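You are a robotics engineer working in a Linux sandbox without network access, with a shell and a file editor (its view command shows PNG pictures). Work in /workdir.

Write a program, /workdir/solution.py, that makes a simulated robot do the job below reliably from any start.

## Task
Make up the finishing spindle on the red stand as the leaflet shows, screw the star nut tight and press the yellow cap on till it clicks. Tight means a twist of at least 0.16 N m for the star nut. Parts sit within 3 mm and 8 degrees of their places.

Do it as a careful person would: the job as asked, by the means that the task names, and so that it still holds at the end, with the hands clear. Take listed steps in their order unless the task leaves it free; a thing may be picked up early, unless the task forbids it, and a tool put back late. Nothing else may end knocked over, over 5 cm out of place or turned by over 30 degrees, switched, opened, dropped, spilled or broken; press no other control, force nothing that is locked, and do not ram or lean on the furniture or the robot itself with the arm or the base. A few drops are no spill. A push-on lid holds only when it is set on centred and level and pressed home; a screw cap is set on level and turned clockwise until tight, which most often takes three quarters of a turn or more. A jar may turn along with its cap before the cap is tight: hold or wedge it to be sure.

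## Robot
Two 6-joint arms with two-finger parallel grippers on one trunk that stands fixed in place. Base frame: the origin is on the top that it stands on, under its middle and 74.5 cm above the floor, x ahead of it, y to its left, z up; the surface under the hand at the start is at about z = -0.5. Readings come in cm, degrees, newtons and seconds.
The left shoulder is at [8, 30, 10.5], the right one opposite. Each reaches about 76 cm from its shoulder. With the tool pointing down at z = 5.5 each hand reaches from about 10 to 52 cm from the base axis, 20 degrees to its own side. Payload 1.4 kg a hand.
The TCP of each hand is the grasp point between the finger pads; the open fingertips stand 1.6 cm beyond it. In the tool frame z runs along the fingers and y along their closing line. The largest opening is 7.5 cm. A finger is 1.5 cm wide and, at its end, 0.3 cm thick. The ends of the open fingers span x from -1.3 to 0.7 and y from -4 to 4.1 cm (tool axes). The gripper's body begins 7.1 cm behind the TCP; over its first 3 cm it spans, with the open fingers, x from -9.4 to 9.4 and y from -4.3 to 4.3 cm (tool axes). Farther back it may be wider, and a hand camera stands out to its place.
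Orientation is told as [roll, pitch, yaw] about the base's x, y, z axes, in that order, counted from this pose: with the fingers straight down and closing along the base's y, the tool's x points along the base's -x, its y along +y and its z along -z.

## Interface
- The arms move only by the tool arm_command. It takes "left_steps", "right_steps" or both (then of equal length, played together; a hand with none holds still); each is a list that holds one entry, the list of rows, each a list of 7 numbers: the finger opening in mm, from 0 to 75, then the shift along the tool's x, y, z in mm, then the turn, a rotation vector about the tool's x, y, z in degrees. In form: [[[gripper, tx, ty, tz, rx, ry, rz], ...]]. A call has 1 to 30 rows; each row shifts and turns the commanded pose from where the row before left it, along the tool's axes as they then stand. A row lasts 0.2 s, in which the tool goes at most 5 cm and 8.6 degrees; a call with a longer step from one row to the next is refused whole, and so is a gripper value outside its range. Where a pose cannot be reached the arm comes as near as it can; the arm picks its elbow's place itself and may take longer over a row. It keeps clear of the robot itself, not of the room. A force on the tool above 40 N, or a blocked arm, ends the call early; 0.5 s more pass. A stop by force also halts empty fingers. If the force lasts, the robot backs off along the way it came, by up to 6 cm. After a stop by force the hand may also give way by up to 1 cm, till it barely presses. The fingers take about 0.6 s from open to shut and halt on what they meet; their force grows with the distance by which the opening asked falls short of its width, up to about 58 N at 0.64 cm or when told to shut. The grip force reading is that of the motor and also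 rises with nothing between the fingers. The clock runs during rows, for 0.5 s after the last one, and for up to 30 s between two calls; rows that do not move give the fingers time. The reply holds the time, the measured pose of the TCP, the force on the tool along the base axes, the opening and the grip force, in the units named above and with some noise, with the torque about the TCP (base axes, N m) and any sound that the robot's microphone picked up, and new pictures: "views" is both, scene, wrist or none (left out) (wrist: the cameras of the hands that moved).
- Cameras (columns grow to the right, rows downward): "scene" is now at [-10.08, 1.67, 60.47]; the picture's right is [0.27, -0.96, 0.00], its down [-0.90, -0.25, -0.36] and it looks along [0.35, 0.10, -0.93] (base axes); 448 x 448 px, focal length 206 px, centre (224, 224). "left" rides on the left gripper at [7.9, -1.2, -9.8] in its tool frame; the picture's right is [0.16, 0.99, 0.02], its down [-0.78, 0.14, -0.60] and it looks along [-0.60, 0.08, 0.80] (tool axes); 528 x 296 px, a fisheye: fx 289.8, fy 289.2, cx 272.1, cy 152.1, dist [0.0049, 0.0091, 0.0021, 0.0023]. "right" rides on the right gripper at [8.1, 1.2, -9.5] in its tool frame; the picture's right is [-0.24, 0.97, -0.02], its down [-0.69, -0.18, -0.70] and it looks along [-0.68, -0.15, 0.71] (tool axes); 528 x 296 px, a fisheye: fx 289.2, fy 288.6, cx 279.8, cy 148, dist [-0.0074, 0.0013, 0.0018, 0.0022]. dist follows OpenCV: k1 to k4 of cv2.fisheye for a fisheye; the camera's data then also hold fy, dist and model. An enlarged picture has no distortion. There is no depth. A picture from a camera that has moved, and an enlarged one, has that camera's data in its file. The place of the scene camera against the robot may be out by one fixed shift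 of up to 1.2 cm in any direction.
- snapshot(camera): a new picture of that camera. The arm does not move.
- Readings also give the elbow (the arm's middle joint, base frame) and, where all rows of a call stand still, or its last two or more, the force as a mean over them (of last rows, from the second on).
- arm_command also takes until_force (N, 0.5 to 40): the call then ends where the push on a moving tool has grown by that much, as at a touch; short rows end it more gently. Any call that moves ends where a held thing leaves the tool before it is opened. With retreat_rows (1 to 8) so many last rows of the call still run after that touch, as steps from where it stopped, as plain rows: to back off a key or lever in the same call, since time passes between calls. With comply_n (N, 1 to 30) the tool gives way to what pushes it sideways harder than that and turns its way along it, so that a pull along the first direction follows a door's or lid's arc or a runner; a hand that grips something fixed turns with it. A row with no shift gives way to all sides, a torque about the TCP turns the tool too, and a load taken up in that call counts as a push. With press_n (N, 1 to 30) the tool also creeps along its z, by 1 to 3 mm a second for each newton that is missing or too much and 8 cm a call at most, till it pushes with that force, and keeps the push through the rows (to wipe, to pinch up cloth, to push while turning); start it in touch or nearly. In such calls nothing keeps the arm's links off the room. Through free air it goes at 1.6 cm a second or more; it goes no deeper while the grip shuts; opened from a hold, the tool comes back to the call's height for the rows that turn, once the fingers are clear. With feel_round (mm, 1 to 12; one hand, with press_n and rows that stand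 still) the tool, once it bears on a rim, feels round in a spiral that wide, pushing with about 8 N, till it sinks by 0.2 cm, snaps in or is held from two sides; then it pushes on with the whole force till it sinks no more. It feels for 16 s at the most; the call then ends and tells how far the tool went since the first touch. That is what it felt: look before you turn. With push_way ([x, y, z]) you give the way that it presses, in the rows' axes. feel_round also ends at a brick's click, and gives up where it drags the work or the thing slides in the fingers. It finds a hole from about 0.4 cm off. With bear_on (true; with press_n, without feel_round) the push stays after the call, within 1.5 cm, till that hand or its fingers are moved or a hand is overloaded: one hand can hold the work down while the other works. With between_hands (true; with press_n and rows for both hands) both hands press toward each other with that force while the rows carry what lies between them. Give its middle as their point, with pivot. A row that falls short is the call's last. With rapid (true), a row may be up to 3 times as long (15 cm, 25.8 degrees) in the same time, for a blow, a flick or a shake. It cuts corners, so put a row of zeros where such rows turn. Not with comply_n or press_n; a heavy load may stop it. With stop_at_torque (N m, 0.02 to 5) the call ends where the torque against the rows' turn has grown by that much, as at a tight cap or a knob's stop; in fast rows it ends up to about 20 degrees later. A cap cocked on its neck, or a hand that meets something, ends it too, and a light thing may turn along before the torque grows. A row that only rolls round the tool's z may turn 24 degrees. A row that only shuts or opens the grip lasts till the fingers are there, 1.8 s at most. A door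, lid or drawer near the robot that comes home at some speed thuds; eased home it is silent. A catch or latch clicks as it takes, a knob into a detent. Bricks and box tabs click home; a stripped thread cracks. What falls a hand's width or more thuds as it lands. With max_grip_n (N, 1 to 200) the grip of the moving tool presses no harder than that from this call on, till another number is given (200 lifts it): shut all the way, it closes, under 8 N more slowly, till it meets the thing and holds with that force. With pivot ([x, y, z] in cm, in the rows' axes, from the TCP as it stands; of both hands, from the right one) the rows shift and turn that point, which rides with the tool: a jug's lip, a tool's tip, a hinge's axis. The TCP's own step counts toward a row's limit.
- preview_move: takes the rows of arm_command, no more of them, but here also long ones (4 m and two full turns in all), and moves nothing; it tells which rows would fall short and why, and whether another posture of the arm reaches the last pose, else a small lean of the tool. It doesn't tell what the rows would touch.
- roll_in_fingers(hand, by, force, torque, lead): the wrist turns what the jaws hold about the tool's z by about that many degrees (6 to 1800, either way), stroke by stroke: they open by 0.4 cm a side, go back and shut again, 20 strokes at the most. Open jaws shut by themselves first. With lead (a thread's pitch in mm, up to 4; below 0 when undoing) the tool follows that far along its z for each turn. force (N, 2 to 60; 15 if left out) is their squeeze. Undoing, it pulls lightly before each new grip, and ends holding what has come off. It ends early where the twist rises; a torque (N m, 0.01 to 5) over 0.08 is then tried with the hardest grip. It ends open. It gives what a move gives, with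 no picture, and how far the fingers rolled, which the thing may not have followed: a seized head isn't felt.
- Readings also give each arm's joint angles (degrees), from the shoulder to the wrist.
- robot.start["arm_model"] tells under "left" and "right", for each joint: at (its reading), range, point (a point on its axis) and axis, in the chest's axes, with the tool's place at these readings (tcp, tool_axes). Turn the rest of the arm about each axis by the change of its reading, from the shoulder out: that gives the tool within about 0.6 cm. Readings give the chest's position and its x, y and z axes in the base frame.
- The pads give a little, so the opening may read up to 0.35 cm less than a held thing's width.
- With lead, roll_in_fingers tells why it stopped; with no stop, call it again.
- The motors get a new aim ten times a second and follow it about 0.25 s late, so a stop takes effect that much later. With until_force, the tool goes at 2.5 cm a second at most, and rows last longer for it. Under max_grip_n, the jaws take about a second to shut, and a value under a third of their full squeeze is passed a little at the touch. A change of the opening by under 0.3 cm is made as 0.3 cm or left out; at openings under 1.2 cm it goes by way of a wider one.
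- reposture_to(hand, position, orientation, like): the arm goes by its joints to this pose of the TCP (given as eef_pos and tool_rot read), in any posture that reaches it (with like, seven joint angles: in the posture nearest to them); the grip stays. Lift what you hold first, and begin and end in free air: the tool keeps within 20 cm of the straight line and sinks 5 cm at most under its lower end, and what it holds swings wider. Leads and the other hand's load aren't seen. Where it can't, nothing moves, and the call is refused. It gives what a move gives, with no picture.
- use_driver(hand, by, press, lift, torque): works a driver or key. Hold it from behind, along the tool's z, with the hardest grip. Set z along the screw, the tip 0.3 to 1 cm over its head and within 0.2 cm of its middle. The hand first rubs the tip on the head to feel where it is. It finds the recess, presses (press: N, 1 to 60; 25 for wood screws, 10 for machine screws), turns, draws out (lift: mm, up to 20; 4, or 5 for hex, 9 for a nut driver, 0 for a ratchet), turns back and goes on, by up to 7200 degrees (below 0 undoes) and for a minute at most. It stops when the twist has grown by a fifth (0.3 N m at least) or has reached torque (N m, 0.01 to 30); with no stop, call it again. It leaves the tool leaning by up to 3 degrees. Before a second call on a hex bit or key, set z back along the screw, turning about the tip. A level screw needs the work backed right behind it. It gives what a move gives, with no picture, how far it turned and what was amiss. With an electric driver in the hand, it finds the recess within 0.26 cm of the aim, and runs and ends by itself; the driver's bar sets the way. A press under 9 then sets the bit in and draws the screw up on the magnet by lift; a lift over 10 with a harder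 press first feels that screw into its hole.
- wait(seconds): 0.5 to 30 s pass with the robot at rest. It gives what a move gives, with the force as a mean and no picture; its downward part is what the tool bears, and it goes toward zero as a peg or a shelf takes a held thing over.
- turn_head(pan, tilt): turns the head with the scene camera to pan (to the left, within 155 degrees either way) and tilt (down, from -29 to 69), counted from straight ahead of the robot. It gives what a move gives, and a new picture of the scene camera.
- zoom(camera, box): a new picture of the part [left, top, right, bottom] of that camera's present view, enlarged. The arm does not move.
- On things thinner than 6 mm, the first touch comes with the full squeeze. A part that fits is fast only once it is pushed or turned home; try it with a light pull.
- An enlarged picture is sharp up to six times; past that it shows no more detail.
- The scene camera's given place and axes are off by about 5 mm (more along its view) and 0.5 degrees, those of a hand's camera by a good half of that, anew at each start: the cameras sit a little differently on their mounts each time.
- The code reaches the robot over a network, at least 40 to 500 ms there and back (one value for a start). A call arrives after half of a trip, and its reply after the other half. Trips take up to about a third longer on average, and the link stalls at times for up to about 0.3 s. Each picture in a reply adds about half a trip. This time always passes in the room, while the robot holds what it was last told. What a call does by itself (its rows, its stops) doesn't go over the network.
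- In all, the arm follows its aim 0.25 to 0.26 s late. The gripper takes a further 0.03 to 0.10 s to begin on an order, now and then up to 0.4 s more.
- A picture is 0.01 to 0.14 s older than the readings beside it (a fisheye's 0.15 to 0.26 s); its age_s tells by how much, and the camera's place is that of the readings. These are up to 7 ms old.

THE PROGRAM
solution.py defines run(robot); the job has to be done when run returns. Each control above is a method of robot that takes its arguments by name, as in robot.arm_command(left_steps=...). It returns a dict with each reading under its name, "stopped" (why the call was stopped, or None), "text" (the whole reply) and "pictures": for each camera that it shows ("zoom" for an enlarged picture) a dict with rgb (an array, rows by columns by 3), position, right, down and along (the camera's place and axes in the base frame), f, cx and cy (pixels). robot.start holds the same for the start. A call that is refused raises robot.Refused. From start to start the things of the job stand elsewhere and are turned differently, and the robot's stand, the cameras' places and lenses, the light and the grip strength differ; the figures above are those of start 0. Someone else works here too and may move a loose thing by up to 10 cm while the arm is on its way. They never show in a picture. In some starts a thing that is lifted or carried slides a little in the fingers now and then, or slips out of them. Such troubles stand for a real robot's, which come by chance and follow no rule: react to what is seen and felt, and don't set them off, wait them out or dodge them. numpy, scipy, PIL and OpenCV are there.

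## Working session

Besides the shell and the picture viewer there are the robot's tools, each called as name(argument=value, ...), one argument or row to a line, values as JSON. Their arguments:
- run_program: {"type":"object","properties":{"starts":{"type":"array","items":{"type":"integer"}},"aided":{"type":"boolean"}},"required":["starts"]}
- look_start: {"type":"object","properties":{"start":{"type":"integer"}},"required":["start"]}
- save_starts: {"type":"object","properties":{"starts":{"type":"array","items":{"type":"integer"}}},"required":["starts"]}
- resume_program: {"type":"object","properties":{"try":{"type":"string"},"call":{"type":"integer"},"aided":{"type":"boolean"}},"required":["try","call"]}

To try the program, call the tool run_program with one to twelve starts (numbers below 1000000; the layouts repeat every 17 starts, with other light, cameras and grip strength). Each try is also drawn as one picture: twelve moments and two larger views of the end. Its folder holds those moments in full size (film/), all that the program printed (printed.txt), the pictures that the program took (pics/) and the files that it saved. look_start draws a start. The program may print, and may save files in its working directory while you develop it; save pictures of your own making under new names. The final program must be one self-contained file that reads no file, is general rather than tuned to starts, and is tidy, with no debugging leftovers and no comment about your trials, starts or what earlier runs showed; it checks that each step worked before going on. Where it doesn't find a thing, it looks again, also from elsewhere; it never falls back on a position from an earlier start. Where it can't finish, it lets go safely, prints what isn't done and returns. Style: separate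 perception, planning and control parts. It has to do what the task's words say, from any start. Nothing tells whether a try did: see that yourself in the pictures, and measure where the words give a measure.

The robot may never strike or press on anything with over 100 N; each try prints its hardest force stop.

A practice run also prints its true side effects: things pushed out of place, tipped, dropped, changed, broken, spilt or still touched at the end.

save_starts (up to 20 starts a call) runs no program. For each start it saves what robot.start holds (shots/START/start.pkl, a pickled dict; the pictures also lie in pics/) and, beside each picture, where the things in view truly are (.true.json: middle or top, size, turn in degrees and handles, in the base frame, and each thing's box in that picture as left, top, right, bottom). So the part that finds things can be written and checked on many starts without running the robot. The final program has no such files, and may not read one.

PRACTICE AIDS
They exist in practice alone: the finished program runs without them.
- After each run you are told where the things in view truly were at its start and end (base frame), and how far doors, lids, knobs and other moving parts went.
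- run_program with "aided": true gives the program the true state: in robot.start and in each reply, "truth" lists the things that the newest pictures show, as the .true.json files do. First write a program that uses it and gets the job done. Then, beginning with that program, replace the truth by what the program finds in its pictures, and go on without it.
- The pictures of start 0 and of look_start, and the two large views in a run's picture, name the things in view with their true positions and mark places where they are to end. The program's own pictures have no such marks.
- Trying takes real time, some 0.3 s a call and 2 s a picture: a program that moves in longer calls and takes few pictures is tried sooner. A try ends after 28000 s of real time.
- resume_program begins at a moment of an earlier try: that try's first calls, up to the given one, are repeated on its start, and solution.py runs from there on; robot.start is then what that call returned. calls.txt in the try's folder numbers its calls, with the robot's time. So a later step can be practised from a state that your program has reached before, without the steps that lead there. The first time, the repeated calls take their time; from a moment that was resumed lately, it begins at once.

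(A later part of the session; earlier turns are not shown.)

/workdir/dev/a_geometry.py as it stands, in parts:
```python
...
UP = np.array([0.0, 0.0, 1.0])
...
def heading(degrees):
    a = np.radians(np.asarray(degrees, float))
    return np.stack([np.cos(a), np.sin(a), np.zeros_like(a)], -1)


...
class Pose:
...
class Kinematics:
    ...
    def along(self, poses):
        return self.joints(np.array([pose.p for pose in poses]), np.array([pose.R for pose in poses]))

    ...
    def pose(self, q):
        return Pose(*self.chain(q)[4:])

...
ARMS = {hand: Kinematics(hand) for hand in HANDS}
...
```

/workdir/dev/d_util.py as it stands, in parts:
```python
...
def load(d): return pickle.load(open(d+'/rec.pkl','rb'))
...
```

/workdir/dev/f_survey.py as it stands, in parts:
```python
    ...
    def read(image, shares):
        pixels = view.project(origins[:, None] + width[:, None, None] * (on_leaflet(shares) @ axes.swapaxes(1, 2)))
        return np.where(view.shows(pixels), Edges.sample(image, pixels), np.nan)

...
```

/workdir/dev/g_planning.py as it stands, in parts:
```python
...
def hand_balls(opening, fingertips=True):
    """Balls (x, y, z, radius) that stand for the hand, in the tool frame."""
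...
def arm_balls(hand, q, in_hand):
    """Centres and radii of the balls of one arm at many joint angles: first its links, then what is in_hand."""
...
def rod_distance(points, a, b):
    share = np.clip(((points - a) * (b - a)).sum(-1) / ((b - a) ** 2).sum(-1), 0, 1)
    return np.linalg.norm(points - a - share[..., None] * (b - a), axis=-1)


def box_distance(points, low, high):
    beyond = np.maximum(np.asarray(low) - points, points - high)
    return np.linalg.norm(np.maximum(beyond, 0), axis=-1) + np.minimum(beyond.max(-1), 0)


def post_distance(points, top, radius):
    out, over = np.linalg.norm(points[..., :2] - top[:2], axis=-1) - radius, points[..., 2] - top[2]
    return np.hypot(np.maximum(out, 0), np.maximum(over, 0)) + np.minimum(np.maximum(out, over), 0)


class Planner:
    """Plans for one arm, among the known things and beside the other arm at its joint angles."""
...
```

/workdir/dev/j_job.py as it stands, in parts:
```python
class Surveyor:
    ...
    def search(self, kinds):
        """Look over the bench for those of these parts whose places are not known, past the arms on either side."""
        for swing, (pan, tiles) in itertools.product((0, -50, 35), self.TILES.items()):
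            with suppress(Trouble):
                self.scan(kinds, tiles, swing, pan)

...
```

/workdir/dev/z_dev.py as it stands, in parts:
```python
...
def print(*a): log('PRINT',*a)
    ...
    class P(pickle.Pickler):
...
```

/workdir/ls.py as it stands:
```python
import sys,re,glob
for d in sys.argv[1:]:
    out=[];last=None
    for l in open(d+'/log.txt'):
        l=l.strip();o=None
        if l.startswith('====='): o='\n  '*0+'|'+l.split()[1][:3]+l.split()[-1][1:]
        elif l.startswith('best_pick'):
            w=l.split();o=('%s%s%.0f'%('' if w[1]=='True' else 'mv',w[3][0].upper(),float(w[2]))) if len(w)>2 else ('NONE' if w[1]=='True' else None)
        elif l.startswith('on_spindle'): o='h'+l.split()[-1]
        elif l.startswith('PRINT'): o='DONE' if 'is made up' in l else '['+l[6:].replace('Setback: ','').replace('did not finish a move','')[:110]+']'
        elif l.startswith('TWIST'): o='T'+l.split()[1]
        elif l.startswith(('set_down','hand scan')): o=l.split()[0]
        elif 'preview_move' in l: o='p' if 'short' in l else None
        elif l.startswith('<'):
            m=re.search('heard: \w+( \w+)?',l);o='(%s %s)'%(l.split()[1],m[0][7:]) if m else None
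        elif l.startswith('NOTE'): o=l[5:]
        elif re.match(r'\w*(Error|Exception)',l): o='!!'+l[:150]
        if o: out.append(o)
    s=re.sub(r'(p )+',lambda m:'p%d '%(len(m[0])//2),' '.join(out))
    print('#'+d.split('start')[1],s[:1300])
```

```bash
cd /workdir/dev && cat > d_body4.py <<'E'
from d_p1 import *
import re,collections
O=pickle.load(open('../runs/036_start9/prev.pkl','rb'));free=[];hit=[]
for hand,op,q,t in O:
    m=re.search(r'\(row (\d+): ([^;]*); short by ([\d.]+)',t);n=int(m[1])-5 if m else len(q)
    free+=[(hand,op,x) for x in q[:n] if np.isfinite(x).all()]
    if m and 'body' in m[2] and np.isfinite(q[n]).all(): hit.append((hand,op,q[n]+(q[n-1]-q[n])*min(float(m[3])/0.8,1)*0.5))
O2=pickle.load(open('../runs/032_start5/prev.pkl','rb'));free2=[];hit2=[]
for hand,poses,t in O2:
    m=re.search(r'\(row (\d+): ([^;]*);',t)
    q=ARMS[hand].along([Pose(*p) for p in poses]);n=int(m[1])-1 if m else len(q)
    free2+=[(hand,6,x) for x in q[:n] if np.isfinite(x).all()]
    if m and 'body' in m[2] and n>7: hit2.append((hand,6,q[n]))
def gaps(h,op,q):
    c,r=arm_balls(h,q,hand_balls(op));kin=ARMS[h]
    g=np.array([rod_distance(c,c[0],c[5])-4.5,post_distance(c,kin.base+12*UP,4.5),box_distance(c-kin.base,[-4,-10.3,0],[4,10.3,2.5]),rod_distance(c,*Planner.MAST)-2.5,post_distance(c,4*UP,5.5)])-r
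    g[0,:11]=99;g[:,:3]=99
    return g,c
if __name__=='__main__':
  print(len(hit),len(free))
  rows=[]
  for h,op,q in hit:
    g,c=gaps(h,op,q);i,k=np.unravel_index(g.argmin(),g.shape);P=ARMS[h].pose(q);b=ARMS[h].base
    rows.append((i,g.min(),k,h[0],op,q,P.p-b,g.min(1)))
  rows.sort(key=lambda r:r[:2])
  for r in rows[::4]: print(r[0],'%.1f'%r[1],r[2],r[3],'%.1f'%r[4],r[5].astype(int),r[6],r[7])
E
python d_body4.py; python - <<'E'
import sys;sys.path.insert(0,'/workdir/dev')
import os;os.chdir('/workdir/dev')
from d_p1 import *
for i,b in enumerate(hand_balls(5)): print(i+11,b,end=';')
E
```

```text
258 7325
0 -3.8 52 r 5.1 [-41 -35 145  62   2  16] [ 8.5 -6.7  5.0] [-3.8  0.5  2.0 13.4 23.8]
0 -3.4 51 l 6.6 [ 17  -1 141  62   4  -9] [8.9 0.8 1.5] [-3.4  1.0  2.3 26.4 25.1]
0 -3.2 51 l 4.9 [ 86 -36 145  56  -5 -19] [ 0.7 13.2  5.0] [-3.2 -0.7  2.1 12.6 22.4]
0 -3.1 51 l 4.6 [ 90 -31 143  52  -3 -13] [-0.1 15.3  5.0] [-3.1 -0.9  4.3 14.8 23.8]
0 -2.7 52 r 4.2 [-104  -10  140   62   -2   13] [ -1.0 -10.8   3.0] [-2.7  1.5 -1.1 23.2 29.0]
0 -2.6 52 r 5.0 [-41 -60 142  64  31  37] [  5.0 -13.0  12.0] [-2.6 -0.6  8.8  8.6 18.0]
0 -2.4 52 r 6.6 [-48  -9 135  69  -1   5] [ 7.6 -7.4  5.0] [-2.4  3.9  1.0 23.3 29.3]
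0 -2.3 52 r 4.8 [-55 -15 132  77   0   2] [ 5.5 -7.4  8.0] [-2.3  3.9  3.9 20.2 27.8]
0 -1.9 51 l 3.5 [ 57   0 134  66   1  -4] [6.6 8.5 3.0] [-1.9  2.9  0.0 27.8 31.3]
0 -1.9 52 l 5.3 [-10 -19 132  73   0   0] [10.6 -2.0  8.0] [-1.9  5.8  6.8 23.5 23.9]
0 -1.8 52 r 5.9 [-42 -64 140  51  20  15] [  8.8 -14.6  16.0] [-1.8  1.1 10.6  7.9 16.5]
0 -1.7 52 l 4.6 [ 84 -16 131  75   0   1] [ 0.8 10.7  8.0] [-1.7  5.6  3.9 20.2 27.5]
0 -1.7 51 r 7.0 [-21 -16 131  75   0   0] [ 9.9 -3.9  8.0] [-1.7  5.9  5.7 21.7 28.5]
0 -1.5 51 l 7.0 [-41 -63 152  34 -24 -15] [18.6 -8.5 12.0] [-1.5  0.5  5.7 21.7 19.0]
0 -1.4 52 l 3.8 [ 70 -49 133  78   7  22] [ 3.6  8.5 12.0] [-1.4  3.4  8.0  6.5 18.9]
0 -1.2 51 r 5.0 [ 52 -11 134  64   1 -12] [9.1 9.5 5.0] [-1.2  3.2  2.4 16.3 13.5]
0 -1.1 51 r 5.3 [-65  -8 132  66   1  -8] [  4.5 -12.3   5.0] [-1.1  3.7  2.6 23.6 29.5]
0 -1.0 52 l 4.5 [ 34  -2 133  62   0   2] [10.6  7.7  3.0] [-1.0  2.6  4.4 26.1 30.4]
0 -0.9 52 r 5.3 [ 21 -57 153  60  26  47] [12.1 -0.1  5.0] [-0.9 -0.8  4.5 19.3 16.6]
0 -0.8 52 l 4.1 [  4 -13 134  61   0   1] [14.7  1.2  5.0] [-0.8  2.6 10.0 23.5 27.3]
0 -0.8 51 l 6.7 [ 66  -7 133  68   3 -14] [ 6.9 10.3  5.0] [-0.8  4.1  1.0 24.1 29.7]
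0 -0.8 52 l 4.0 [ 70 -49 142  42   0   1] [ 7.0 19.1 12.0] [-0.8  0.8  9.2  6.6 18.9]
0 -0.7 51 r 6.4 [-77 -17 135  56   0  -8] [  3.2 -16.0   5.0] [-0.7  1.7  4.7 19.7 27.3]
0 -0.7 51 r 5.7 [ 42 -16 143  40  -1  -6] [14.0 12.6  1.5] [-0.7  1.3  5.8 19.0 16.1]
0 -0.6 52 l 5.2 [ 42 -30 136  53   1   4] [13.4 12.0  8.0] [-0.6  1.6  9.3 15.1 25.0]
0 -0.6 52 l 3.9 [-46 -11 139  47   0  10] [ 12.4 -12.0   1.5] [-0.6  1.3  6.2 18.2 15.2]
0 -0.6 52 l 3.3 [ 63 -58 136  54   9   8] [ 9.6 14.3 16.0] [-0.6  2.7 12.2  4.0 16.0]
0 -0.5 51 l 6.5 [102 -25 149  32   0   0] [-4.2 19.1  1.5] [-0.5  0.9  3.7 18.4 25.7]
0 -0.4 52 l 6.8 [ 42 -17 140  47   3  16] [12.9 12.3  3.0] [-0.4  1.2  7.6 19.8 27.6]
0 -0.4 52 l 5.2 [106 -26 147  34   3   8] [-5.3 19.7  3.0] [-0.4  1.4  4.6 18.4 25.4]
0 -0.4 51 l 4.1 [-78 -53 147  71 -38 -66] [ 9.0 -8.2  8.0] [-0.4  0.7  6.1 17.8 15.8]
0 -0.3 52 l 4.0 [ 40 -12 137  54   0  17] [11.0 11.0  3.0] [-0.3  1.5  6.1 22.0 28.7]
0 -0.2 52 l 5.5 [  5 -20 146  50   2  30] [13.7  3.0  1.5] [-0.2  0.8  7.2 22.2 28.1]
0 -0.1 52 l 6.0 [ 36 -37 142  45  16  26] [17.2  9.4  8.0] [-0.1  1.5  7.8 13.6 23.7]
0 -0.1 52 l 4.5 [ 30 -36 142  43  14  22] [18.5  8.0  8.0] [-0.1  1.6  7.9 15.2 24.5]
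0 -0.0 52 r 4.8 [  0 -50 147  70  41  71] [10.0 -8.2  8.0] [-0.0  1.3  5.4 20.3 21.0]
0 0.0 51 r 5.1 [ 28 -11 140  62   5 -26] [11.4  2.1  3.0] [ 0.0  2.4  4.4 23.4 20.4]
0 0.1 51 r 5.7 [-85 -46 152  48 -28 -45] [  6.4 -14.9   5.0] [ 0.1  1.1  3.7  9.1 19.6]
0 0.2 52 l 5.0 [ 31 -53 153  55  52  61] [16.2 -2.6  8.0] [ 0.2  0.9  2.5 12.3 21.1]
0 0.3 52 l 3.3 [ 79  -5 136  62  -5  22] [-0.8 13.0  3.0] [ 0.3  3.1  0.8 24.9 30.1]
0 0.3 52 l 5.6 [ 16  -7 138  62  -6  24] [10.0  6.9  3.0] [ 0.3  3.0  4.6 24.5 29.7]
0 0.5 30 l 5.8 [  4 -48 142  70  17  47] [10.7 -1.0  8.0] [ 0.5  1.6  5.9 19.6 24.1]
0 0.6 27 r 6.3 [  6 -42 152  66 -43 -84] [9.2 9.5 5.0] [ 0.6  2.2  1.9 19.5 17.1]
0 0.7 51 l 5.2 [130 -10 133  79  10 -24] [-1.7  9.7  8.0] [ 0.7  2.2  4.0 24.4 29.3]
0 0.8 51 l 4.9 [ 63 -47 151  57 -31 -57] [ 1.0 14.0  5.0] [ 0.8  1.8  2.4  7.3 19.7]
0 1.0 51 l 4.6 [ 79 -22 139  60  -1 -31] [ 4.3 13.2  5.0] [ 1.0  2.7  1.9 17.6 26.1]
0 1.1 44 r 5.3 [ -8 -39 145  77  47  94] [  7.8 -10.6   8.0] [ 1.1  2.2  4.3 19.7 23.9]
0 1.3 52 r 5.7 [-100  -31  152   25    9   14] [ -5.8 -21.2   3.0] [ 1.3  2.4  2.5 16.4 24.1]
0 1.7 27 r 6.5 [-36 -40 148  61 -31 -70] [13.4 -3.3  5.0] [ 1.7  3.5  4.8 13.0 23.1]
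0 2.2 30 l 4.1 [-17 -37 139  73  28  81] [10.5 -7.8  8.0] [ 2.2  3.9  5.6 20.7 20.1]
1 -1.7 51 l 5.7 [  7 -49 159  33 -12 -15] [17.3  4.7  3.0] [-1.1 -1.7  1.7 18.9 22.4]
1 -1.0 52 l 3.3 [ -5 -55 164  28  17  18] [17.9 -5.7  3.0] [ 0.8 -1.0  0.2 21.9 23.8]
1 -0.5 51 r 6.9 [  8 -56 168  27 -29 -30] [15.7  8.9  1.5] [ 2.3 -0.5 -0.1 22.4 19.4]
1 0.5 52 l 4.9 [ 11 -46 159  31  23  29] [18.6 -0.9  3.0] [ 0.8  0.5  1.4 18.4 24.9]
2 -2.3 51 r 4.1 [-39 -73 171  31 -34 -25] [17.5 -4.3  3.0] [ 0.8 -1.3 -2.3  9.0 14.0]
2 -2.2 51 r 4.7 [ 54 -57 172  18  35  29] [16.9  9.8  1.5] [ 2.4  0.7 -2.2 18.3 15.6]
2 -1.6 52 r 3.7 [ 58 -27 162  64  55 113] [13.2 -0.6  1.5] [-0.2  1.0 -1.6 17.6 15.1]
2 -1.0 52 r 4.4 [ 59 -38 163   9  21  19] [15.9 17.4  3.0] [ 4.6  3.9 -1.0 16.1 13.3]
2 -0.6 51 l 5.0 [-30 -51 163  33 -34 -38] [17.9 -2.2  3.0] [ 2.2  0.7 -0.6 20.0 17.2]
2 -0.3 51 l 6.5 [ 42 -34 159  20  22  29] [18.3 10.6  1.5] [ 3.4  2.9 -0.3 13.7 24.0]
2 0.1 52 r 4.2 [ 64 -41 157  42  39  58] [13.6 10.6  3.0] [ 3.5  3.2  0.1 14.3 11.3]
2 0.5 51 r 3.5 [-64 -23 153  15 -13 -18] [ 12.8 -20.7   1.5] [ 4.5  4.9  0.5 16.6 25.8]
2 1.0 33 r 5.0 [-66 -29 142  61   7  55] [  6.8 -12.1   5.0] [ 3.1  5.1  1.0 14.3 24.4]
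2 1.8 51 r 4.4 [-50 -30 151  34 -30 -48] [ 16.7 -11.7   3.0] [ 4.5  5.4  1.8 14.3 24.6]
2 2.2 28 r 5.4 [-76 -20 146  48   6  43] [  4.8 -14.8   1.5] [ 2.8  4.0  2.2 18.0 26.4]
11 [ 0.0  3.2 -2.5  0.7];12 [-2.5  3.0 -1.2  0.5];13 [-0.5  3.6 -4.7  1.1];14 [-4.5  3.6 -3.8  1.1];15 [-8.0  3.6 -5.5  1.1];16 [0.0 2.7 0.9 0.7];17 [-4.4  3.8 -6.5  0.8];18 [-8.3  0.8 -7.1  1.3];19 [-8.3  3.1 -7.1  1.3];20 [-6.4  0.8 -7.1  1.3];21 [-6.4  3.1 -7.1  1.3];22 [-4.5  0.8 -7.1  1.3];23 [-4.5  3.1 -7.1  1.3];24 [-2.6  0.8 -7.1  1.3];25 [-2.6  3.1 -7.1  1.3];26 [-0.7  0.8 -7.1  1.3];27 [-0.7  3.1 -7.1  1.3];28 [ 0.0 -3.2 -2.5  0.7];29 [-2.5 -3.0 -1.2  0.5];30 [-0.5 -3.6 -4.7  1.1];31 [-4.5 -3.6 -3.8  1.1];32 [-8.0 -3.6 -5.5  1.1];33 [ 0.0 -2.7  0.9  0.7];34 [-4.4 -3.8 -6.5  0.8];35 [-8.3 -0.8 -7.1  1.3];36 [-8.3 -3.1 -7.1  1.3];37 [-6.4 -0.8 -7.1  1.3];38 [-6.4 -3.1 -7.1  1.3];39 [-4.5 -0.8 -7.1  1.3];40 [-4.5 -3.1 -7.1  1.3];41 [-2.6 -0.8 -7.1  1.3];42 [-2.6 -3.1 -7.1  1.3];43 [-0.7 -0.8 -7.1  1.3];44 [-0.7 -3.1 -7.1  1.3];45 [-8.2  0.0 -9.4  1.5];46 [ -4.4   0.0 -11.0   2.9];47 [ -4.4   0.0 -14.0   2.9];48 [  1.0   0.0 -11.8   0.8];49 [  3.0   0.0 -11.6   1.0];50 [  5.5   0.0 -11.3   1.2];51 [  8.8   1.3 -10.8   1.9];52 [  8.8  -1.3 -10.8   1.9];
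```

```bash
cd /workdir/dev && cat > d_body5.py <<'E'
from d_body4 import *
from scipy.optimize import least_squares
def prep(L):
    C=[];R=[];B=[]
    for h,op,q in L:
        c,r=arm_balls(h,q,hand_balls(op));r=r.copy()
        r[51 if h=='left' else 52]=-50
        C.append(c);R.append(r);B.append(ARMS[h].base)
    return np.array(C),np.array(R),np.array(B)[:,None]
H=prep(hit);F=prep(free)
def parts(p,D):
    c,r,b=D;r=r.copy();r[:,51:]+=p[8];r[:,11:17]+=p[9];r[:,28:34]+=p[9]
    own=rod_distance(c[:,11:],c[:,:1],c[:,5:6])-p[0]-r[:,11:]
    sh=np.linalg.norm(c[:,11:]-c[:,:1],axis=-1)-p[1]-r[:,11:]
    x=c[:,11:]-b
    post=post_distance(x,p[3]*UP,p[2])-r[:,11:]
    box=box_distance(x,[-p[4],-p[5],-5],[p[7],p[5],p[6]])-r[:,11:]
    return np.array([own,sh,post,box])
def gap(p,D): return parts(p,D).min((0,2))
def res(p): return np.concatenate([gap(p,H),0.7*np.minimum(gap(p,F),0)])
p0=np.array([3.5,5,5,12,4,10.3,2.5,4,0,0]);best=None
rng=np.random.default_rng(0)
for k in range(4):
    s=least_squares(res,p0+(k>0)*rng.normal(0,.8,len(p0)),loss='soft_l1',f_scale=.5,max_nfev=25)
    print(s.cost,s.x)
    if best is None or s.cost<best.cost: best=s
p=best.x;g=gap(p,H);print(np.percentile(g,[0,2,10,25,50,75,90,98,100]),np.percentile(gap(p,F),[0,.2,1,2,5]))
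P=parts(p,H)
for i in list(np.argsort(-g)[:14])+list(np.argsort(g)[:8]):
    a,k=np.unravel_index(P[:,i].argmin(),P[:,i].shape);h,op,q=hit[i];print('%.1f'%g[i],a,k+11,h[0],q.astype(int),H[0][i,k+11]-H[2][i,0],ARMS[h].pose(q).p-ARMS[h].base,P[:,i].min(1))
E
python d_body5.py
```

```text
37.87021986694381 [ 3.5  4.4  3.8 13.4  1.8 10.2  5.7  2.4 -0.3  0.8]
37.86304880070068 [ 3.5  4.4  3.7  4.8  1.8 10.2  5.7  2.4 -0.2  0.9]
39.13660920463002 [ 3.5  4.5  3.9 13.3  3.8 10.0  5.7  2.5 -0.3  0.8]
39.111963211454594 [ 3.5  4.5  3.8 13.4  3.8 10.1  5.8  2.5 -0.3  0.8]
[-1.8 -1.1 -0.5 -0.4  0.1  0.5  1.0  1.4  2.0] [-3.5 -0.5 -0.1  0.1  0.7]
2.0 3 52 l [ -2 -43 158  46  27  54] [6.1 5.8 5.7] [13.6 -5.3  1.5] [3.4 2.4 3.1 2.0]
1.7 0 52 l [-28  -9 140  62  -6  27] [ 7.2  2.4 15.7] [11.4 -1.7  3.0] [1.7 2.2 4.5 5.4]
1.6 0 52 l [ 16  -7 138  62  -6  24] [ 4.2  6.5 15.7] [10.0  6.9  3.0] [1.6 2.1 4.8 5.3]
1.6 3 51 r [ 33 -36 156  22   8  10] [5.7 7.2 6.0] [18.9 10.8  3.0] [3.5 2.5 3.9 1.6]
1.4 3 52 l [-20 -55 166  33 -34 -39] [ 5.5 -6.7  2.3] [16.9  1.3  1.5] [3.1 2.1 3.1 1.4]
1.4 0 51 r [ -8   3 137  61   9 -21] [ 6.2 -5.5 15.0] [10.0 -5.8  1.5] [1.4 2.0 4.2 4.9]
1.4 3 52 l [110 -29 156  11  14  15] [-4.8 10.7  4.7] [-5.9 24.5  3.0] [6.2 5.2 6.3 1.4]
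1.4 3 52 l [ 26 -46 164  35  44  56] [5.5 6.3 1.8] [17.0 -1.7  1.5] [3.7 2.8 3.0 1.4]
1.4 1 30 l [-17 -37 139  73  28  81] [ 7.7 -5.4 12.3] [10.5 -7.8  8.0] [2.3 1.4 6.4 4.4]
1.4 1 27 r [ -1 -41 148  75 -53 -93] [ 6.2  5.2 12.8] [ 9.2 10.5  8.0] [2.3 1.4 4.0 2.8]
1.3 1 30 l [-38 -31 143  63   2  35] [ 7.3 -6.4  9.7] [ 9.9 -5.6  5.0] [1.8 1.3 4.9 3.8]
1.3 0 51 r [ 28 -11 140  62   5 -26] [ 6.8 -2.3 15.4] [11.4  2.1  3.0] [1.3 1.7 4.4 5.0]
1.3 3 51 r [  0 -48 157  46 -30 -48] [ 5.4 -4.9  6.0] [14.4  5.4  3.0] [2.3 1.4 2.1 1.3]
1.3 1 51 r [-96 -22 138  59  -2 -27] [-5.3 -4.8 15.0] [ -3.0 -14.3   5.0] [1.6 1.3 8.1 1.7]
-1.8 3 51 r [ 67 -53 172  22  47  41] [ 1.5 10.1 -0.3] [15.4 10.8  1.5] [ 3.0  2.1  4.5 -1.8]
-1.5 3 33 r [-80   0 138  61  -2   6] [  0.1 -10.3   0.7] [  2.9 -10.4   1.5] [ 0.0  0.5  4.9 -1.5]
-1.3 3 51 r [-68 -43 166  30 -58 -59] [ 2.8 -9.1  0.4] [16.6 -8.9  3.0] [ 4.0  3.0  4.1 -1.3]
-1.2 3 52 l [-60 -55 172  28 -51 -48] [ 2.9 -9.3 -0.6] [16.5 -6.8  1.5] [ 2.1  1.1  3.9 -1.2]
-1.2 3 51 r [ 54 -57 172  18  35  29] [3.0 8.8 0.3] [16.9  9.8  1.5] [ 3.4  2.5  3.9 -1.2]
-1.1 1 50 l [ 44 -52 161  41 -13 -23] [5.3 1.6 8.2] [ 8.8 11.7  1.5] [-0.1 -1.1  0.7  1.1]
-1.0 3 51 r [ 78 -53 171  12  37  27] [ 0.1 10.8  1.0] [12.4 17.2  3.0] [ 4.8  3.9  5.4 -1.0]
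-1.0 0 52 l [ 14 -29 137  75   0  -6] [ 1.1 -2.6 19.3] [8.3 1.5 8.0] [-1.0  0.7  3.5  3.4]
```

```bash
cd /workdir/dev && cat > d_body5.py <<'E'
from d_body4 import *
from scipy.optimize import least_squares
def prep(L):
    C=[];R=[];B=[];A=[]
    for h,op,q in L:
        c,r=arm_balls(h,q,hand_balls(op));r=r.copy()
        C.append(c);R.append(r);B.append(ARMS[h].base);A.append(heading(q[0]+90))
    return np.array(C),np.array(R),np.array(B)[:,None],np.array(A)[:,None]
H=prep(hit);F=prep(free)
def parts(p,D):
    c,r,b,a=D
    x=c[:,11:];own=[rod_distance(x+s*p[1]*a,c[:,:1],c[:,5:6])-p[0]-r[:,11:] for s in(-1,1)]
    x=c[:,11:]-b
    post=post_distance(x,p[3]*UP,p[2])-r[:,11:]
    box=box_distance(x,[-p[4],-p[5],-5],[p[4],p[5],p[6]])-r[:,11:]
    return np.array([*own,post,box])
def gap(p,D): return parts(p,D).min((0,2))
def res(p): return np.concatenate([gap(p,H),0.7*np.minimum(gap(p,F),0)])
def go(p0):
  best=None
  rng=np.random.default_rng(0)
  for k in range(3):
    s=least_squares(res,p0+(k>0)*rng.normal(0,.8,len(p0)),loss='soft_l1',f_scale=.5,max_nfev=25)
    print(s.cost,s.x)
    if best is None or s.cost<best.cost: best=s
  p=best.x;g=gap(p,H);print(np.percentile(g,[0,2,10,25,50,75,90,98,100]),np.percentile(gap(p,F),[0,.2,1,2,5]))
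  P=parts(p,H)
  for i in list(np.argsort(-g)[:8])+list(np.argsort(g)[:4]):
    a,k=np.unravel_index(P[:,i].argmin(),P[:,i].shape);h,op,q=hit[i];k+=H[0].shape[1]-P.shape[2];print('%.1f'%g[i],a,k,h[0],q.astype(int),H[0][i,k],ARMS[h].pose(q).p,P[:,i].min(1))
go(np.array([3,2,5,12,3,10.3,4.5]))
hit=hit2;H=prep(hit2);F=prep(free2);print(len(hit2),len(free2))
def parts(p,D):
    c,r,b,a=D;x=c[:,3:]
    return np.array([rod_distance(x,np.array([p[0],0,0]),np.array([p[1],0,61]))-p[2],post_distance(x,np.array([p[5],0,p[3]]),p[4])])-r[:,3:]
go(np.array([1,-16,2.5,4,5.5,0]))
E
python d_body5.py
```

```text
128.0840090171363 [ 3.0  0.0  3.6 11.9  0.9 10.6  5.6]
127.66544459537727 [ 2.9 -0.0  3.0 11.5  2.7  7.9  6.4]
138.0049126216495 [ 2.5  0.0  4.8 11.5  1.6 10.6  4.3]
[-2.9 -2.0 -1.1 -0.2  0.7  1.4  2.0  2.8  3.7] [-2.8 -1.7 -0.9 -0.3  0.6]
3.7 0 30 l [-17 -37 139  73  28  81] [13.7 24.6 12.3] [16.5 22.2  8.0] [3.7 3.7 5.4 4.8]
3.7 3 30 r [-76 -20 146  48   6  43] [  7.6 -42.7   6.2] [ 10.8 -44.8   1.5] [4.3 4.3 5.6 3.7]
3.2 3 11 l [ 70 -33 144  58 -19 -61] [ 7.6 41.7  7.3] [ 9.1 44.5  5.0] [5.0 5.0 6.7 3.2]
3.2 3 28 r [-81 -24 139  59   3  41] [  6.7 -41.6   7.5] [ 10.0 -44.0   5.0] [4.3 4.3 5.4 3.2]
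3.0 1 27 r [  4 -39 150  63 -39 -80] [ 14.0 -25.7  10.9] [ 17.3 -21.9   5.0] [3.0 3.0 4.8 3.6]
2.8 3 16 l [ 90   0 136  59   7 -24] [ 6.7 41.4  0.6] [ 9.8 43.2  1.5] [2.9 2.9 5.1 2.8]
2.8 3 16 r [-44 -32 137  72  -1 -37] [ 12.2 -36.7   7.1] [ 11.9 -38.9   8.0] [3.1 3.1 4.8 2.8]
2.8 3 51 r [-88 -24 152  13 -15 -19] [  4.9 -42.6   5.4] [  9.6 -55.5   3.0] [7.0 7.0 7.8 2.8]
-2.9 3 51 l [ 71 -54 170  15  -9  -8] [ 7.7 36.2  1.8] [10.4 49.9  1.5] [ 4.6  4.6  1.6 -2.9]
-2.3 3 52 r [ 67 -53 172  22  47  41] [  7.9 -22.5  -0.3] [ 21.4 -19.2   1.5] [ 3.6  3.6  2.9 -2.3]
-2.2 1 52 r [-41 -35 145  62   2  16] [  8.0 -28.6  14.4] [ 14.5 -36.7   5.0] [-2.2 -2.2  1.0  2.2]
-2.2 1 52 r [ 15 -13 144  57  -1  12] [  8.9 -27.5  13.5] [ 15.9 -25.8   1.5] [-2.2 -2.2  0.3  5.2]
150 4450
35.63304468742315 [  4.8 -18.3   1.1   6.3   4.8   0.4]
35.6480142377465 [  4.9 -18.2   1.1   6.2   5.0   0.2]
35.63304468074204 [  4.8 -18.3   1.1   6.3   4.8   0.4]
[-2.0 -1.6 -0.7 -0.3  0.1  0.6  1.0  2.2  9.1] [-3.7 -1.1 -0.0  0.3  1.0]
9.1 1 30 l [-64 -33 157  10  -5  -5] [13.0  8.0  7.6] [18.1  7.8  4.0] [10.9  9.1]
3.6 0 30 r [111 -16 115  66 -23 -56] [-3.3 -5.7 18.4] [-5.6 -9.5 14.0] [3.6 7.2]
3.1 0 13 r [107 -13 114  75  36  83] [ 1.8 -3.9 18.1] [ 5.5 -6.8 14.0] [3.1 6.4]
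2.2 0 44 l [-96  17  95  50  27  57] [-1.2 -4.6 14.4] [-3.0 -8.6  8.0] [2.2 2.3]
2.2 0 36 r [111 -15 127  59   0   2] [-0.4 -4.5 16.3] [ -1.0 -12.3   8.0] [2.2 4.9]
2.2 0 30 l [-110  -13  115   72  -37  -79] [-0.1  4.0 18.0] [ 4.0  6.4 14.0] [2.2 6.3]
2.0 0 31 r [103 -15 114  69 -22 -62] [-3.8 -4.0 19.4] [-2.3 -8.5 14.0] [2.0 6.3]
1.8 0 32 r [112 -21 118  64  -9 -26] [-4.7 -3.9 22.0] [ -3.0 -10.5  14.0] [1.8 6.9]
-2.0 0 51 l [-79  24 100  53  -3 -56] [ 1.5  0.1 11.6] [ 9.8 -4.9  1.5] [-2.0  3.5]
-2.0 0 52 r [104  10  79  57  38  43] [-4.8 -0.1 22.6] [ 3.3 11.3 22.0] [-2.0 14.4]
-1.9 0 51 r [ 92   3 104  40  35  43] [-0.0  0.8 15.1] [11.6  8.5 14.0] [-1.9  6.9]
-1.6 1 51 r [ 85   8 121  11  14  18] [ 4.4 -1.8  6.6] [11.9  9.7  4.0] [-0.3 -1.6]
```

```bash
cd /workdir/dev && python - <<'E'
s=open('d_body5.py').read()
s=s.replace("r=r.copy()\n        C.append","r=np.maximum(r,1.9);r[51 if h=='left' else 52]=-50;r[48:51]=1.2;r[18:28]=r[35:46]=1.5\n        C.append")
open('d_body6.py','w').write(s)
s=s.replace(";r[48:51]=1.2;r[18:28]=r[35:46]=1.5","")
open('d_body7.py','w').write(s)
E
python d_body6.py | cut -c1-150 & python d_body7.py | cut -c1-150 > /tmp/o7; wait; echo; cat /tmp/o7
```

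```text
50.455641843570994 [ 3.7 -0.1  3.7 14.2  2.3  9.9  5.7]
50.517964262655184 [ 3.8 -0.1  3.7 11.5  2.3  9.9  5.6]
55.5559216171595 [ 3.4 -0.0  5.5 11.9  2.0 10.1  5.4]
[-1.7 -1.3 -0.7 -0.2  0.1  0.7  1.1  1.6  2.1] [-4.2 -0.9 -0.3  0.0  0.6]
2.1 0 30 l [-17 -37 139  73  28  81] [13.7 24.6 12.3] [16.5 22.2  8.0] [2.1 2.2 3.8 4.2]
1.8 3 52 l [ -2 -43 158  46  27  54] [12.1 35.8  5.7] [19.6 24.7  1.5] [2.9 2.9 2.8 1.8]
1.8 1 27 r [ -1 -41 148  75 -53 -93] [ 12.2 -24.8  12.8] [ 15.2 -19.5   8.0] [1.9 1.8 2.9 2.7]
1.8 1 13 r [  4 -39 150  63 -39 -80] [ 12.7 -24.3   8.9] [ 17.3 -21.9   5.0] [1.9 1.8 3.2 3.1]
1.7 3 51 r [-36 -40 148  61 -31 -70] [  8.0 -40.3   9.2] [ 19.4 -33.3   5.0] [2.0 1.9 3.5 1.7]
1.6 3 11 r [-77 -34 145  64 -28 -80] [ 11.5 -38.2   7.2] [ 13.0 -42.0   5.0] [1.8 1.8 3.6 1.6]
1.6 0 44 r [  0 -50 147  70  41  71] [ 12.1 -34.6  13.6] [ 16.0 -38.2   8.0] [1.6 1.7 2.4 3.7]
1.6 0 44 r [ 47 -46 150  61  31  64] [ 13.8 -26.3  11.3] [ 18.0 -24.6   5.0] [1.6 1.6 3.4 1.7]
-1.7 3 51 r [ 67 -53 172  22  47  41] [  7.5 -19.9  -0.3] [ 21.4 -19.2   1.5] [ 2.7  2.8  4.5 -1.7]
-1.6 0 52 l [ 14 -29 137  75   0  -6] [ 7.1 27.4 19.3] [14.3 31.5  8.0] [-1.6 -1.4  2.6  3.2]
-1.5 3 33 r [-80   0 138  61  -2   6] [  6.1 -40.3   0.7] [  8.9 -40.4   1.5] [-0.4 -0.6  1.3 -1.5]
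-1.4 3 51 r [-68 -43 166  30 -58 -59] [  8.8 -39.1   0.4] [ 22.6 -38.9   3.0] [ 3.7  3.7  3.9 -1.4]
150 4450
26.052749340123547 [  3.5 -19.5   1.6   4.7   4.3   0.3]
25.905424938373248 [  3.2 -18.8   1.6   5.2   4.3   0.1]
25.902506480084977 [  3.1 -18.8   1.6   5.2   4.3   0.0]
[-1.6 -1.2 -0.6 -0.3  0.0  0.4  0.9  1.6  9.3] [-3.2 -0.3  0.2  0.5  1.2]
9.3 1 30 l [-64 -33 157  10  -5  -5] [13.0  8.0  7.6] [18.1  7.8  4.0] [10.6  9.3]
2.7 0 13 r [107 -13 114  75  36  83] [ 1.8 -3.9 18.1] [ 5.5 -6.8 14.0] [2.7 6.4]
2.2 0 30 r [111 -16 115  66 -23 -56] [-3.3 -5.7 18.4] [-5.6 -9.5 14.0] [2.2 7.1]
1.5 1 14 r [ 82  13 108  56  -1 -44] [ 6.4 -0.0  8.0] [12.3 -1.0  4.0] [1.7 1.5]
1.5 0 30 l [-110  -13  115   72  -37  -79] [-0.1  4.0 18.0] [ 4.0  6.4 14.0] [1.5 6.2]
1.4 0 32 r [111 -15 127  59   0   2] [ 0.6 -4.3 14.7] [ -1.0 -12.3   8.0] [1.4 4.6]
1.4 0 13 r [115 -12 100  74  46  66] [-1.4 -2.2 25.4] [ 3.7 -3.2 22.0] [ 1.4 14.3]
1.4 0 18 r [ 85  -5 134  41 -11 -47] [ 3.1 -2.8 10.5] [ 8.0 -6.7  1.5] [1.4 1.5]
-1.6 0 49 l [-99  11 103  52 -29 -64] [-2.7 -1.2 16.3] [ 4.6 -5.8  8.0] [-1.6  1.8]
-1.5 0 33 l [-94   1  98  71  -5 -31] [ 0.5  0.5 13.1] [ 3.3  2.1 14.0] [-1.5  6.0]
-1.2 0 51 r [ 92   3 104  40  35  43] [-0.0  0.8 15.1] [11.6  8.5 14.0] [-1.2  8.0]
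-1.2 0 33 l [-93   2  98  64  -1  -3] [ 0.8 -0.3 13.1] [ 4.0 -0.1 14.0] [-1.2  6.0]

50.01596570967239 [ 3.7 -0.0  3.6 12.3  2.2  9.8  5.6]
50.03040356801698 [ 3.7  0.0  3.6 11.5  2.3  9.8  5.6]
56.55251846598411 [ 3.3 -0.0  5.4 12.0  2.0  9.9  5.5]
[-1.6 -1.2 -0.8 -0.3  0.1  0.7  1.1  1.6  2.2] [-4.0 -0.9 -0.3  0.0  0.6]
2.2 0 30 l [-17 -37 139  73  28  81] [13.7 24.6 12.3] [16.5 22.2  8.0] [2.2 2.2 3.9 4.4]
2.0 3 52 l [ -2 -43 158  46  27  54] [12.1 35.8  5.7] [19.6 24.7  1.5] [2.2 2.2 2.8 2.0]
1.8 3 11 r [-77 -34 145  64 -28 -80] [ 11.5 -38.2   7.2] [ 13.0 -42.0   5.0] [1.8 1.8 3.7 1.8]
1.8 3 51 r [-36 -40 148  61 -31 -70] [  8.0 -40.3   9.2] [ 19.4 -33.3   5.0] [1.9 1.9 3.6 1.8]
1.7 1 27 r [  4 -39 150  63 -39 -80] [ 14.0 -25.7  10.9] [ 17.3 -21.9   5.0] [1.7 1.7 3.3 3.3]
1.6 3 51 r [ 33 -36 156  22   8  10] [ 11.7 -22.8   6.0] [ 24.9 -19.2   3.0] [3.0 3.0 3.7 1.6]
1.5 1 27 r [ -1 -41 148  75 -53 -93] [ 12.2 -24.8  12.8] [ 15.2 -19.5   8.0] [1.5 1.5 2.6 2.9]
1.5 0 28 r [-46 -36 138  71  10  58] [ 11.7 -37.0  10.4] [ 14.7 -38.5   8.0] [1.5 1.5 3.2 2.2]
-1.6 3 51 r [ 67 -53 172  22  47  41] [  7.5 -19.9  -0.3] [ 21.4 -19.2   1.5] [ 2.8  2.8  4.0 -1.6]
-1.5 3 33 r [-80   0 138  61  -2   6] [  6.1 -40.3   0.7] [  8.9 -40.4   1.5] [-0.5 -0.5  2.1 -1.5]
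-1.5 0 52 l [ 14 -29 137  75   0  -6] [ 7.1 27.4 19.3] [14.3 31.5  8.0] [-1.5 -1.5  2.7  3.4]
-1.3 3 50 r [ 78 -53 171  12  37  27] [  7.9 -19.6   4.1] [ 18.4 -12.8   3.0] [ 4.6  4.6  5.1 -1.3]
150 4450
27.25944255746944 [  3.8 -20.0   1.5   4.7   4.2   0.4]
27.035620171038712 [  3.4 -19.0   1.4   5.2   4.4   0.0]
27.037291841773676 [  3.4 -19.0   1.4   5.2   4.3   0.0]
[-2.1 -1.2 -0.7 -0.3  0.0  0.4  1.0  1.7  9.3] [-3.0 -0.3  0.2  0.5  1.2]
9.3 1 30 l [-64 -33 157  10  -5  -5] [13.0  8.0  7.6] [18.1  7.8  4.0] [10.6  9.3]
2.8 0 13 r [107 -13 114  75  36  83] [ 1.8 -3.9 18.1] [ 5.5 -6.8 14.0] [2.8 6.3]
2.4 0 30 r [111 -16 115  66 -23 -56] [-3.3 -5.7 18.4] [-5.6 -9.5 14.0] [2.4 7.1]
1.6 0 30 l [-110  -13  115   72  -37  -79] [-0.1  4.0 18.0] [ 4.0  6.4 14.0] [1.6 6.2]
1.6 0 32 r [111 -15 127  59   0   2] [ 0.6 -4.3 14.7] [ -1.0 -12.3   8.0] [1.6 4.5]
1.5 1 14 r [ 82  13 108  56  -1 -44] [ 6.4 -0.0  8.0] [12.3 -1.0  4.0] [1.8 1.5]
1.5 0 13 r [115 -12 100  74  46  66] [-1.4 -2.2 25.4] [ 3.7 -3.2 22.0] [ 1.5 14.3]
1.4 0 30 l [-92  -7 115  30   0   0] [ 0.4 -3.4 17.9] [ 4.3 -6.3 14.0] [1.4 6.6]
-2.1 0 49 l [-99  11 103  52 -29 -64] [-2.7 -1.2 16.3] [ 4.6 -5.8  8.0] [-2.1  1.8]
-1.4 0 33 l [-94   1  98  71  -5 -31] [ 0.5  0.5 13.1] [ 3.3  2.1 14.0] [-1.4  6.0]
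-1.2 0 51 r [ 92   3 104  40  35  43] [-0.0  0.8 15.1] [11.6  8.5 14.0] [-1.2  8.0]
-1.2 0 33 l [-93   2  98  64  -1  -3] [ 0.8 -0.3 13.1] [ 4.0 -0.1 14.0] [-1.2  6.0]
```

```bash
cd /workdir && grep -h "commanded\|refused" runs/035_*/log.txt | sed 's/^ *< [0-9]* //; s/[0-9.]\+/N/g' | sort | uniq -c | sort -rn | cut -c1-520 | head -14; ./sl runs/035_start117 'out of reach' 12 14
```

```text
      4 arm_command stopped in row N (left hand): the torque grew by the amount asked; the commanded pose is now the measured one
      4 PRINT Setback: the right arm did not finish a move: stopped in row N (right hand): the held thing left the tool; the commanded pose is now the measured oneN
      3 arm_command stopped in row N (right hand): the torque grew by the amount asked; the commanded pose is now the measured one
      2 arm_command the right forearm leant on something, up to N N hardest press of base, trunk or arm so far: N N stops so far: N stopped in row N (right hand): the arm was blocked (forearm on something outside); the commanded pose is now the measured one
      2 arm_command stopped in row N (right hand): the held thing left the tool; the commanded pose is now the measured one
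      2 arm_command heard: thud stopped in row N (right hand): the held thing left the tool; the commanded pose is now the measured one
      1 arm_command the right forearm leant on something, up to N N stops so far: N stopped in row N (right hand): the arm was blocked (forearm on something outside); the commanded pose is now the measured one
      1 arm_command the right forearm leant on something, up to N N hardest press of base, trunk or arm so far: N N stops so far: N stopped in row N (right hand): the force on the tool changed by as much as was asked; the commanded pose now lies on the row's line, as far along as the tool got
      1 arm_command hardest press of base, trunk or arm so far: N N stops so far: N stopped in row N (right hand): the torque grew by the amount asked; the commanded pose is now the measured one
      1 PRINT The spindle is not made up: reposture_to was refused: it found no way there; nothing moved; still to be fitted: bristle wheel, long spacer, calico mop, flange, star nut, thread capN
      1 PRINT Setback: the right arm did not finish a move: stopped in row N (right hand): the arm was blocked (forearm on something outside); the commanded pose is now the measured oneN
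      1 PRINT Setback: reposture_to was refused: it found no way there; nothing movedN
 close_up bristle wheel [25.73 31.72 -0.73] yaw 32 like 0.67
 best_pick True 6.11 left [25.73 31.72 -0.73] tilt 38.0 az -28.02
 best_pick False
 l grip #194 t272 [31.89 34.69 35.45] miss [-0.13 0.06 0.19] g 5.98
 l swing #197 t276 [22.91 33.16 9.51] miss [-0.19 0.04 -0.36] g 5.98
 sight 50 #198 off [-0.96 0.23 -0.1 ] lean [ 0.2 -1.15] yaw 32.1 (0.2) sup 0.57
 l move #199 t279 [24.39 32.26 5.45] miss [0.17 0.03 0.21] g 5.98
 sight 51 #200 off [-0.02 -0.06 0.02] lean [ 0.11 -0.94] yaw 32.3 (0.5) sup 0.51
 l move #201 t280 [24.24 32.2 4.16] miss [0.04 0.11 0.07] g 5.98
 l settle #201 t280 [24.24 32.2 4.16] miss [0.04 0.11 0.07] g 5.98
 l move #202 t282 [24.23 32.12 3.28] miss [ 0.03 0.02 -0.01] g 5.98
 l grip #203 t283 [24.25 32.11 3.29] miss [ 0.05 0.02 -0. ] g 4.23
 < 204 arm_command left hand out of reach, : row 4 (row 4: the arm would meet the robot's body; short by 0.8 cm and 0.0 degrees)
PRINT Setback: reposture_to was refused: it found no way there; nothing moved.
 set_down bristle wheel [50. 41. -0.68]
 set_down bristle wheel [50. 41. -0.68]
 l grip #207 t287 [23.92 32.09 5.26] miss [-0.28 -0.01 -1.03] g 6.02
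 < 208 arm_command left hand out of reach, : row 1 (row 1: the arm would meet the robot's body; short by 3.3 cm and 2.0 degrees)
PRINT The spindle is not made up: reposture_to was refused: it found no way there; nothing moved; still to be fitted: bristle wheel, long spacer, calico mop, flange, star
```

```bash
cd /workdir && python ls.py runs/035_start110 runs/033_start16 runs/035_start109 runs/035_start106; cat rel.py; python rel.py runs/033_* runs/035_* 2>/dev/null | cut -c1-200
```

```text
#110 |fla93 L6 h0.53 |sco164 R5 (141 thud) h0.18 |sho221 NONE p26 mvR17 set_down [the right arm : stopped in row 12 (right hand): the arm was blocked (forearm on something outside); the comman] set_down set_down hNone p3 L7 [the short spacer is not where it was seen.] hNone L5 h0.15 |bri380 L8 h0.44 |lon448 R2 h0.37 |cal509 R2 h0.22 |fla563 R1 h0.18 |sta608 L4 h1.65 T0.07 T0.82 h0.53 |thr1135 R2 h0.61 (707 snap1 hardest) h0.52 DONE
#16 |fla19 R9 h0.49 |sco121 R10 h0.1 |sho183 L11 h0.18 |bri271 L8 h0.38 |lon342 R5 h0.24 |cal395 R3 h0.21 |fla453 R2 h0.06 |sta503 R0 h1.31 T0.08 T0.76 h0.32 |thr987 R2 h0.63 (564 snap) h0.45 DONE
#109 |fla87 L9 h0.27 |sco152 L6 h0.07 |sho211 R3 [the right arm : out of reach.] h0.13 |bri268 L4 h0.43 |lon322 L3 h0.2 |cal369 L2 h0.16 |fla423 R2 h0.19 |sta470 R1 h1.29 T0.04 T0.66 h0.46 |thr883 L3 h0.47 (588 snap) h0.45 DONE
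#106 mvR1 set_down |fla147 R14 (125 thud) [the right arm : out of reach.] h0.48 |sco201 R16 h0.1 |sho261 R14 [the right arm : out of reach.] h0.06 |bri320 R16 h0.43 |lon379 R4 h0.23 |cal435 R12 h0.13 |fla486 R3 h0.05 |sta534 R3 h1.38 T0.11 T0.62 h0.37 |thr994 R4 h0.83 (602 snap) h0.79 DONE
import re,sys
H=dict(fla=(.8,.05),sco=(3.8,2.35),sho=(1.4,.1),bri=(3.8,2.35),lon=(2.2,.5),cal=(3.8,2.35))
for d in sys.argv[1:]:
    L=open(d+'/log.txt').read().split('\n=====')[1:7];z=3.0;out=[]
    for s in L:
        k=s.split()[0][:3];rows=[(m[1],m[2],[float(x) for x in m[3].split()],[float(x) for x in m[4].split()]) for m in re.finditer(r'  ([lr]) (\w+) #\d+ t\d+ \[(.*?)\] miss \[(.*?)\]',s)]
        i=[i for i,r in enumerate(rows) if r[1]=='grip']
        if i and rows[i[-1]-1][1]=='move':
            r=rows[i[-1]-1];out.append('%s%s %4.1f(%.1f)'%(k[:2],r[0].upper(),r[2][2]-1.6-H[k][1]-(z*.96-.4),r[3][2]))
        z+=H[k][0]
    print(d.split('start')[1].ljust(4),*out)
0    flL  1.6(-0.2) scL  0.7(0.0) shL  0.6(0.3) brL  0.7(0.4) loL  1.2(0.9) caL  0.4(0.2)
1    flL  1.1(0.0) scL  0.3(0.1) shR  0.7(0.1) brR  0.4(0.1) loR  0.3(-0.2) caL  1.0(0.1)
13   flR  2.1(0.1) scR  8.0(0.5) shL  0.9(0.2) brL  1.0(-0.0) loL  1.2(-0.1) caR  2.3(0.5)
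16   flR -0.1(-0.1) scR  0.6(0.1) shL  6.3(2.3) brL  0.1(0.4) loR  0.7(0.7) caR -0.1(-0.1)
2    flR  0.7(0.1) scR  6.3(0.0) shR  1.7(0.1) brR  1.8(0.1) loR  2.7(-0.0) caR  0.7(-0.2)
8    flL  1.4(-0.2) scR  1.2(0.3)
105  flR  1.3(0.1) scR  0.6(0.1) shL  0.8(0.5)
106  flR 11.6(0.4) scR  1.2(-0.0) shR  7.8(0.4) brR  1.8(-0.1) loR  2.4(0.2) caR  2.4(1.1)
108  flR  1.8(-0.1) scR  0.2(-0.0) shR  1.2(0.1) brR  1.2(0.2) loR  1.7(0.7) caR  1.5(-0.0)
109  flL  1.9(0.1) scL  0.6(0.4) shR -7.3(0.2) brL  0.2(0.0) loL  1.4(1.3) caL  0.6(0.2)
110  flL  1.2(-0.2) scR 12.0(2.1) shL  1.1(0.5) brL  1.7(0.3) loR  1.7(0.5) caR  1.7(0.1)
111  flR  1.3(0.1) scR  0.2(0.2) shR  0.5(0.0) brL  0.3(0.0) loL  0.6(-0.2) caR  1.0(0.4)
112  flR  2.4(1.2) scR  1.0(0.7) shR  0.3(0.3)
113  flL  0.5(-0.3) scR  0.6(0.2) shL  0.7(0.1) brL  0.2(0.0) loL  0.7(0.4) caR  0.9(0.0)
114  flL  0.8(-0.5) scL -0.1(-0.3) shR  0.4(0.1) brL  1.0(0.1) loL  0.9(0.2) caR  0.4(0.1)
115  flR 14.0(0.2) scL  1.2(0.6) shL  1.7(1.0) brL  6.9(2.7) loL  1.5(0.3) caR  1.6(0.4)
117  flR  1.5(0.6) scL  0.7(0.6) shR  0.1(0.1)/workdir/ls.py:15: SyntaxWarning: invalid escape sequence '\w'
  m=re.search('heard: \w+( \w+)?',l);o='(%s %s)'%(l.split()[1],m[0][7:]) if m else None
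```

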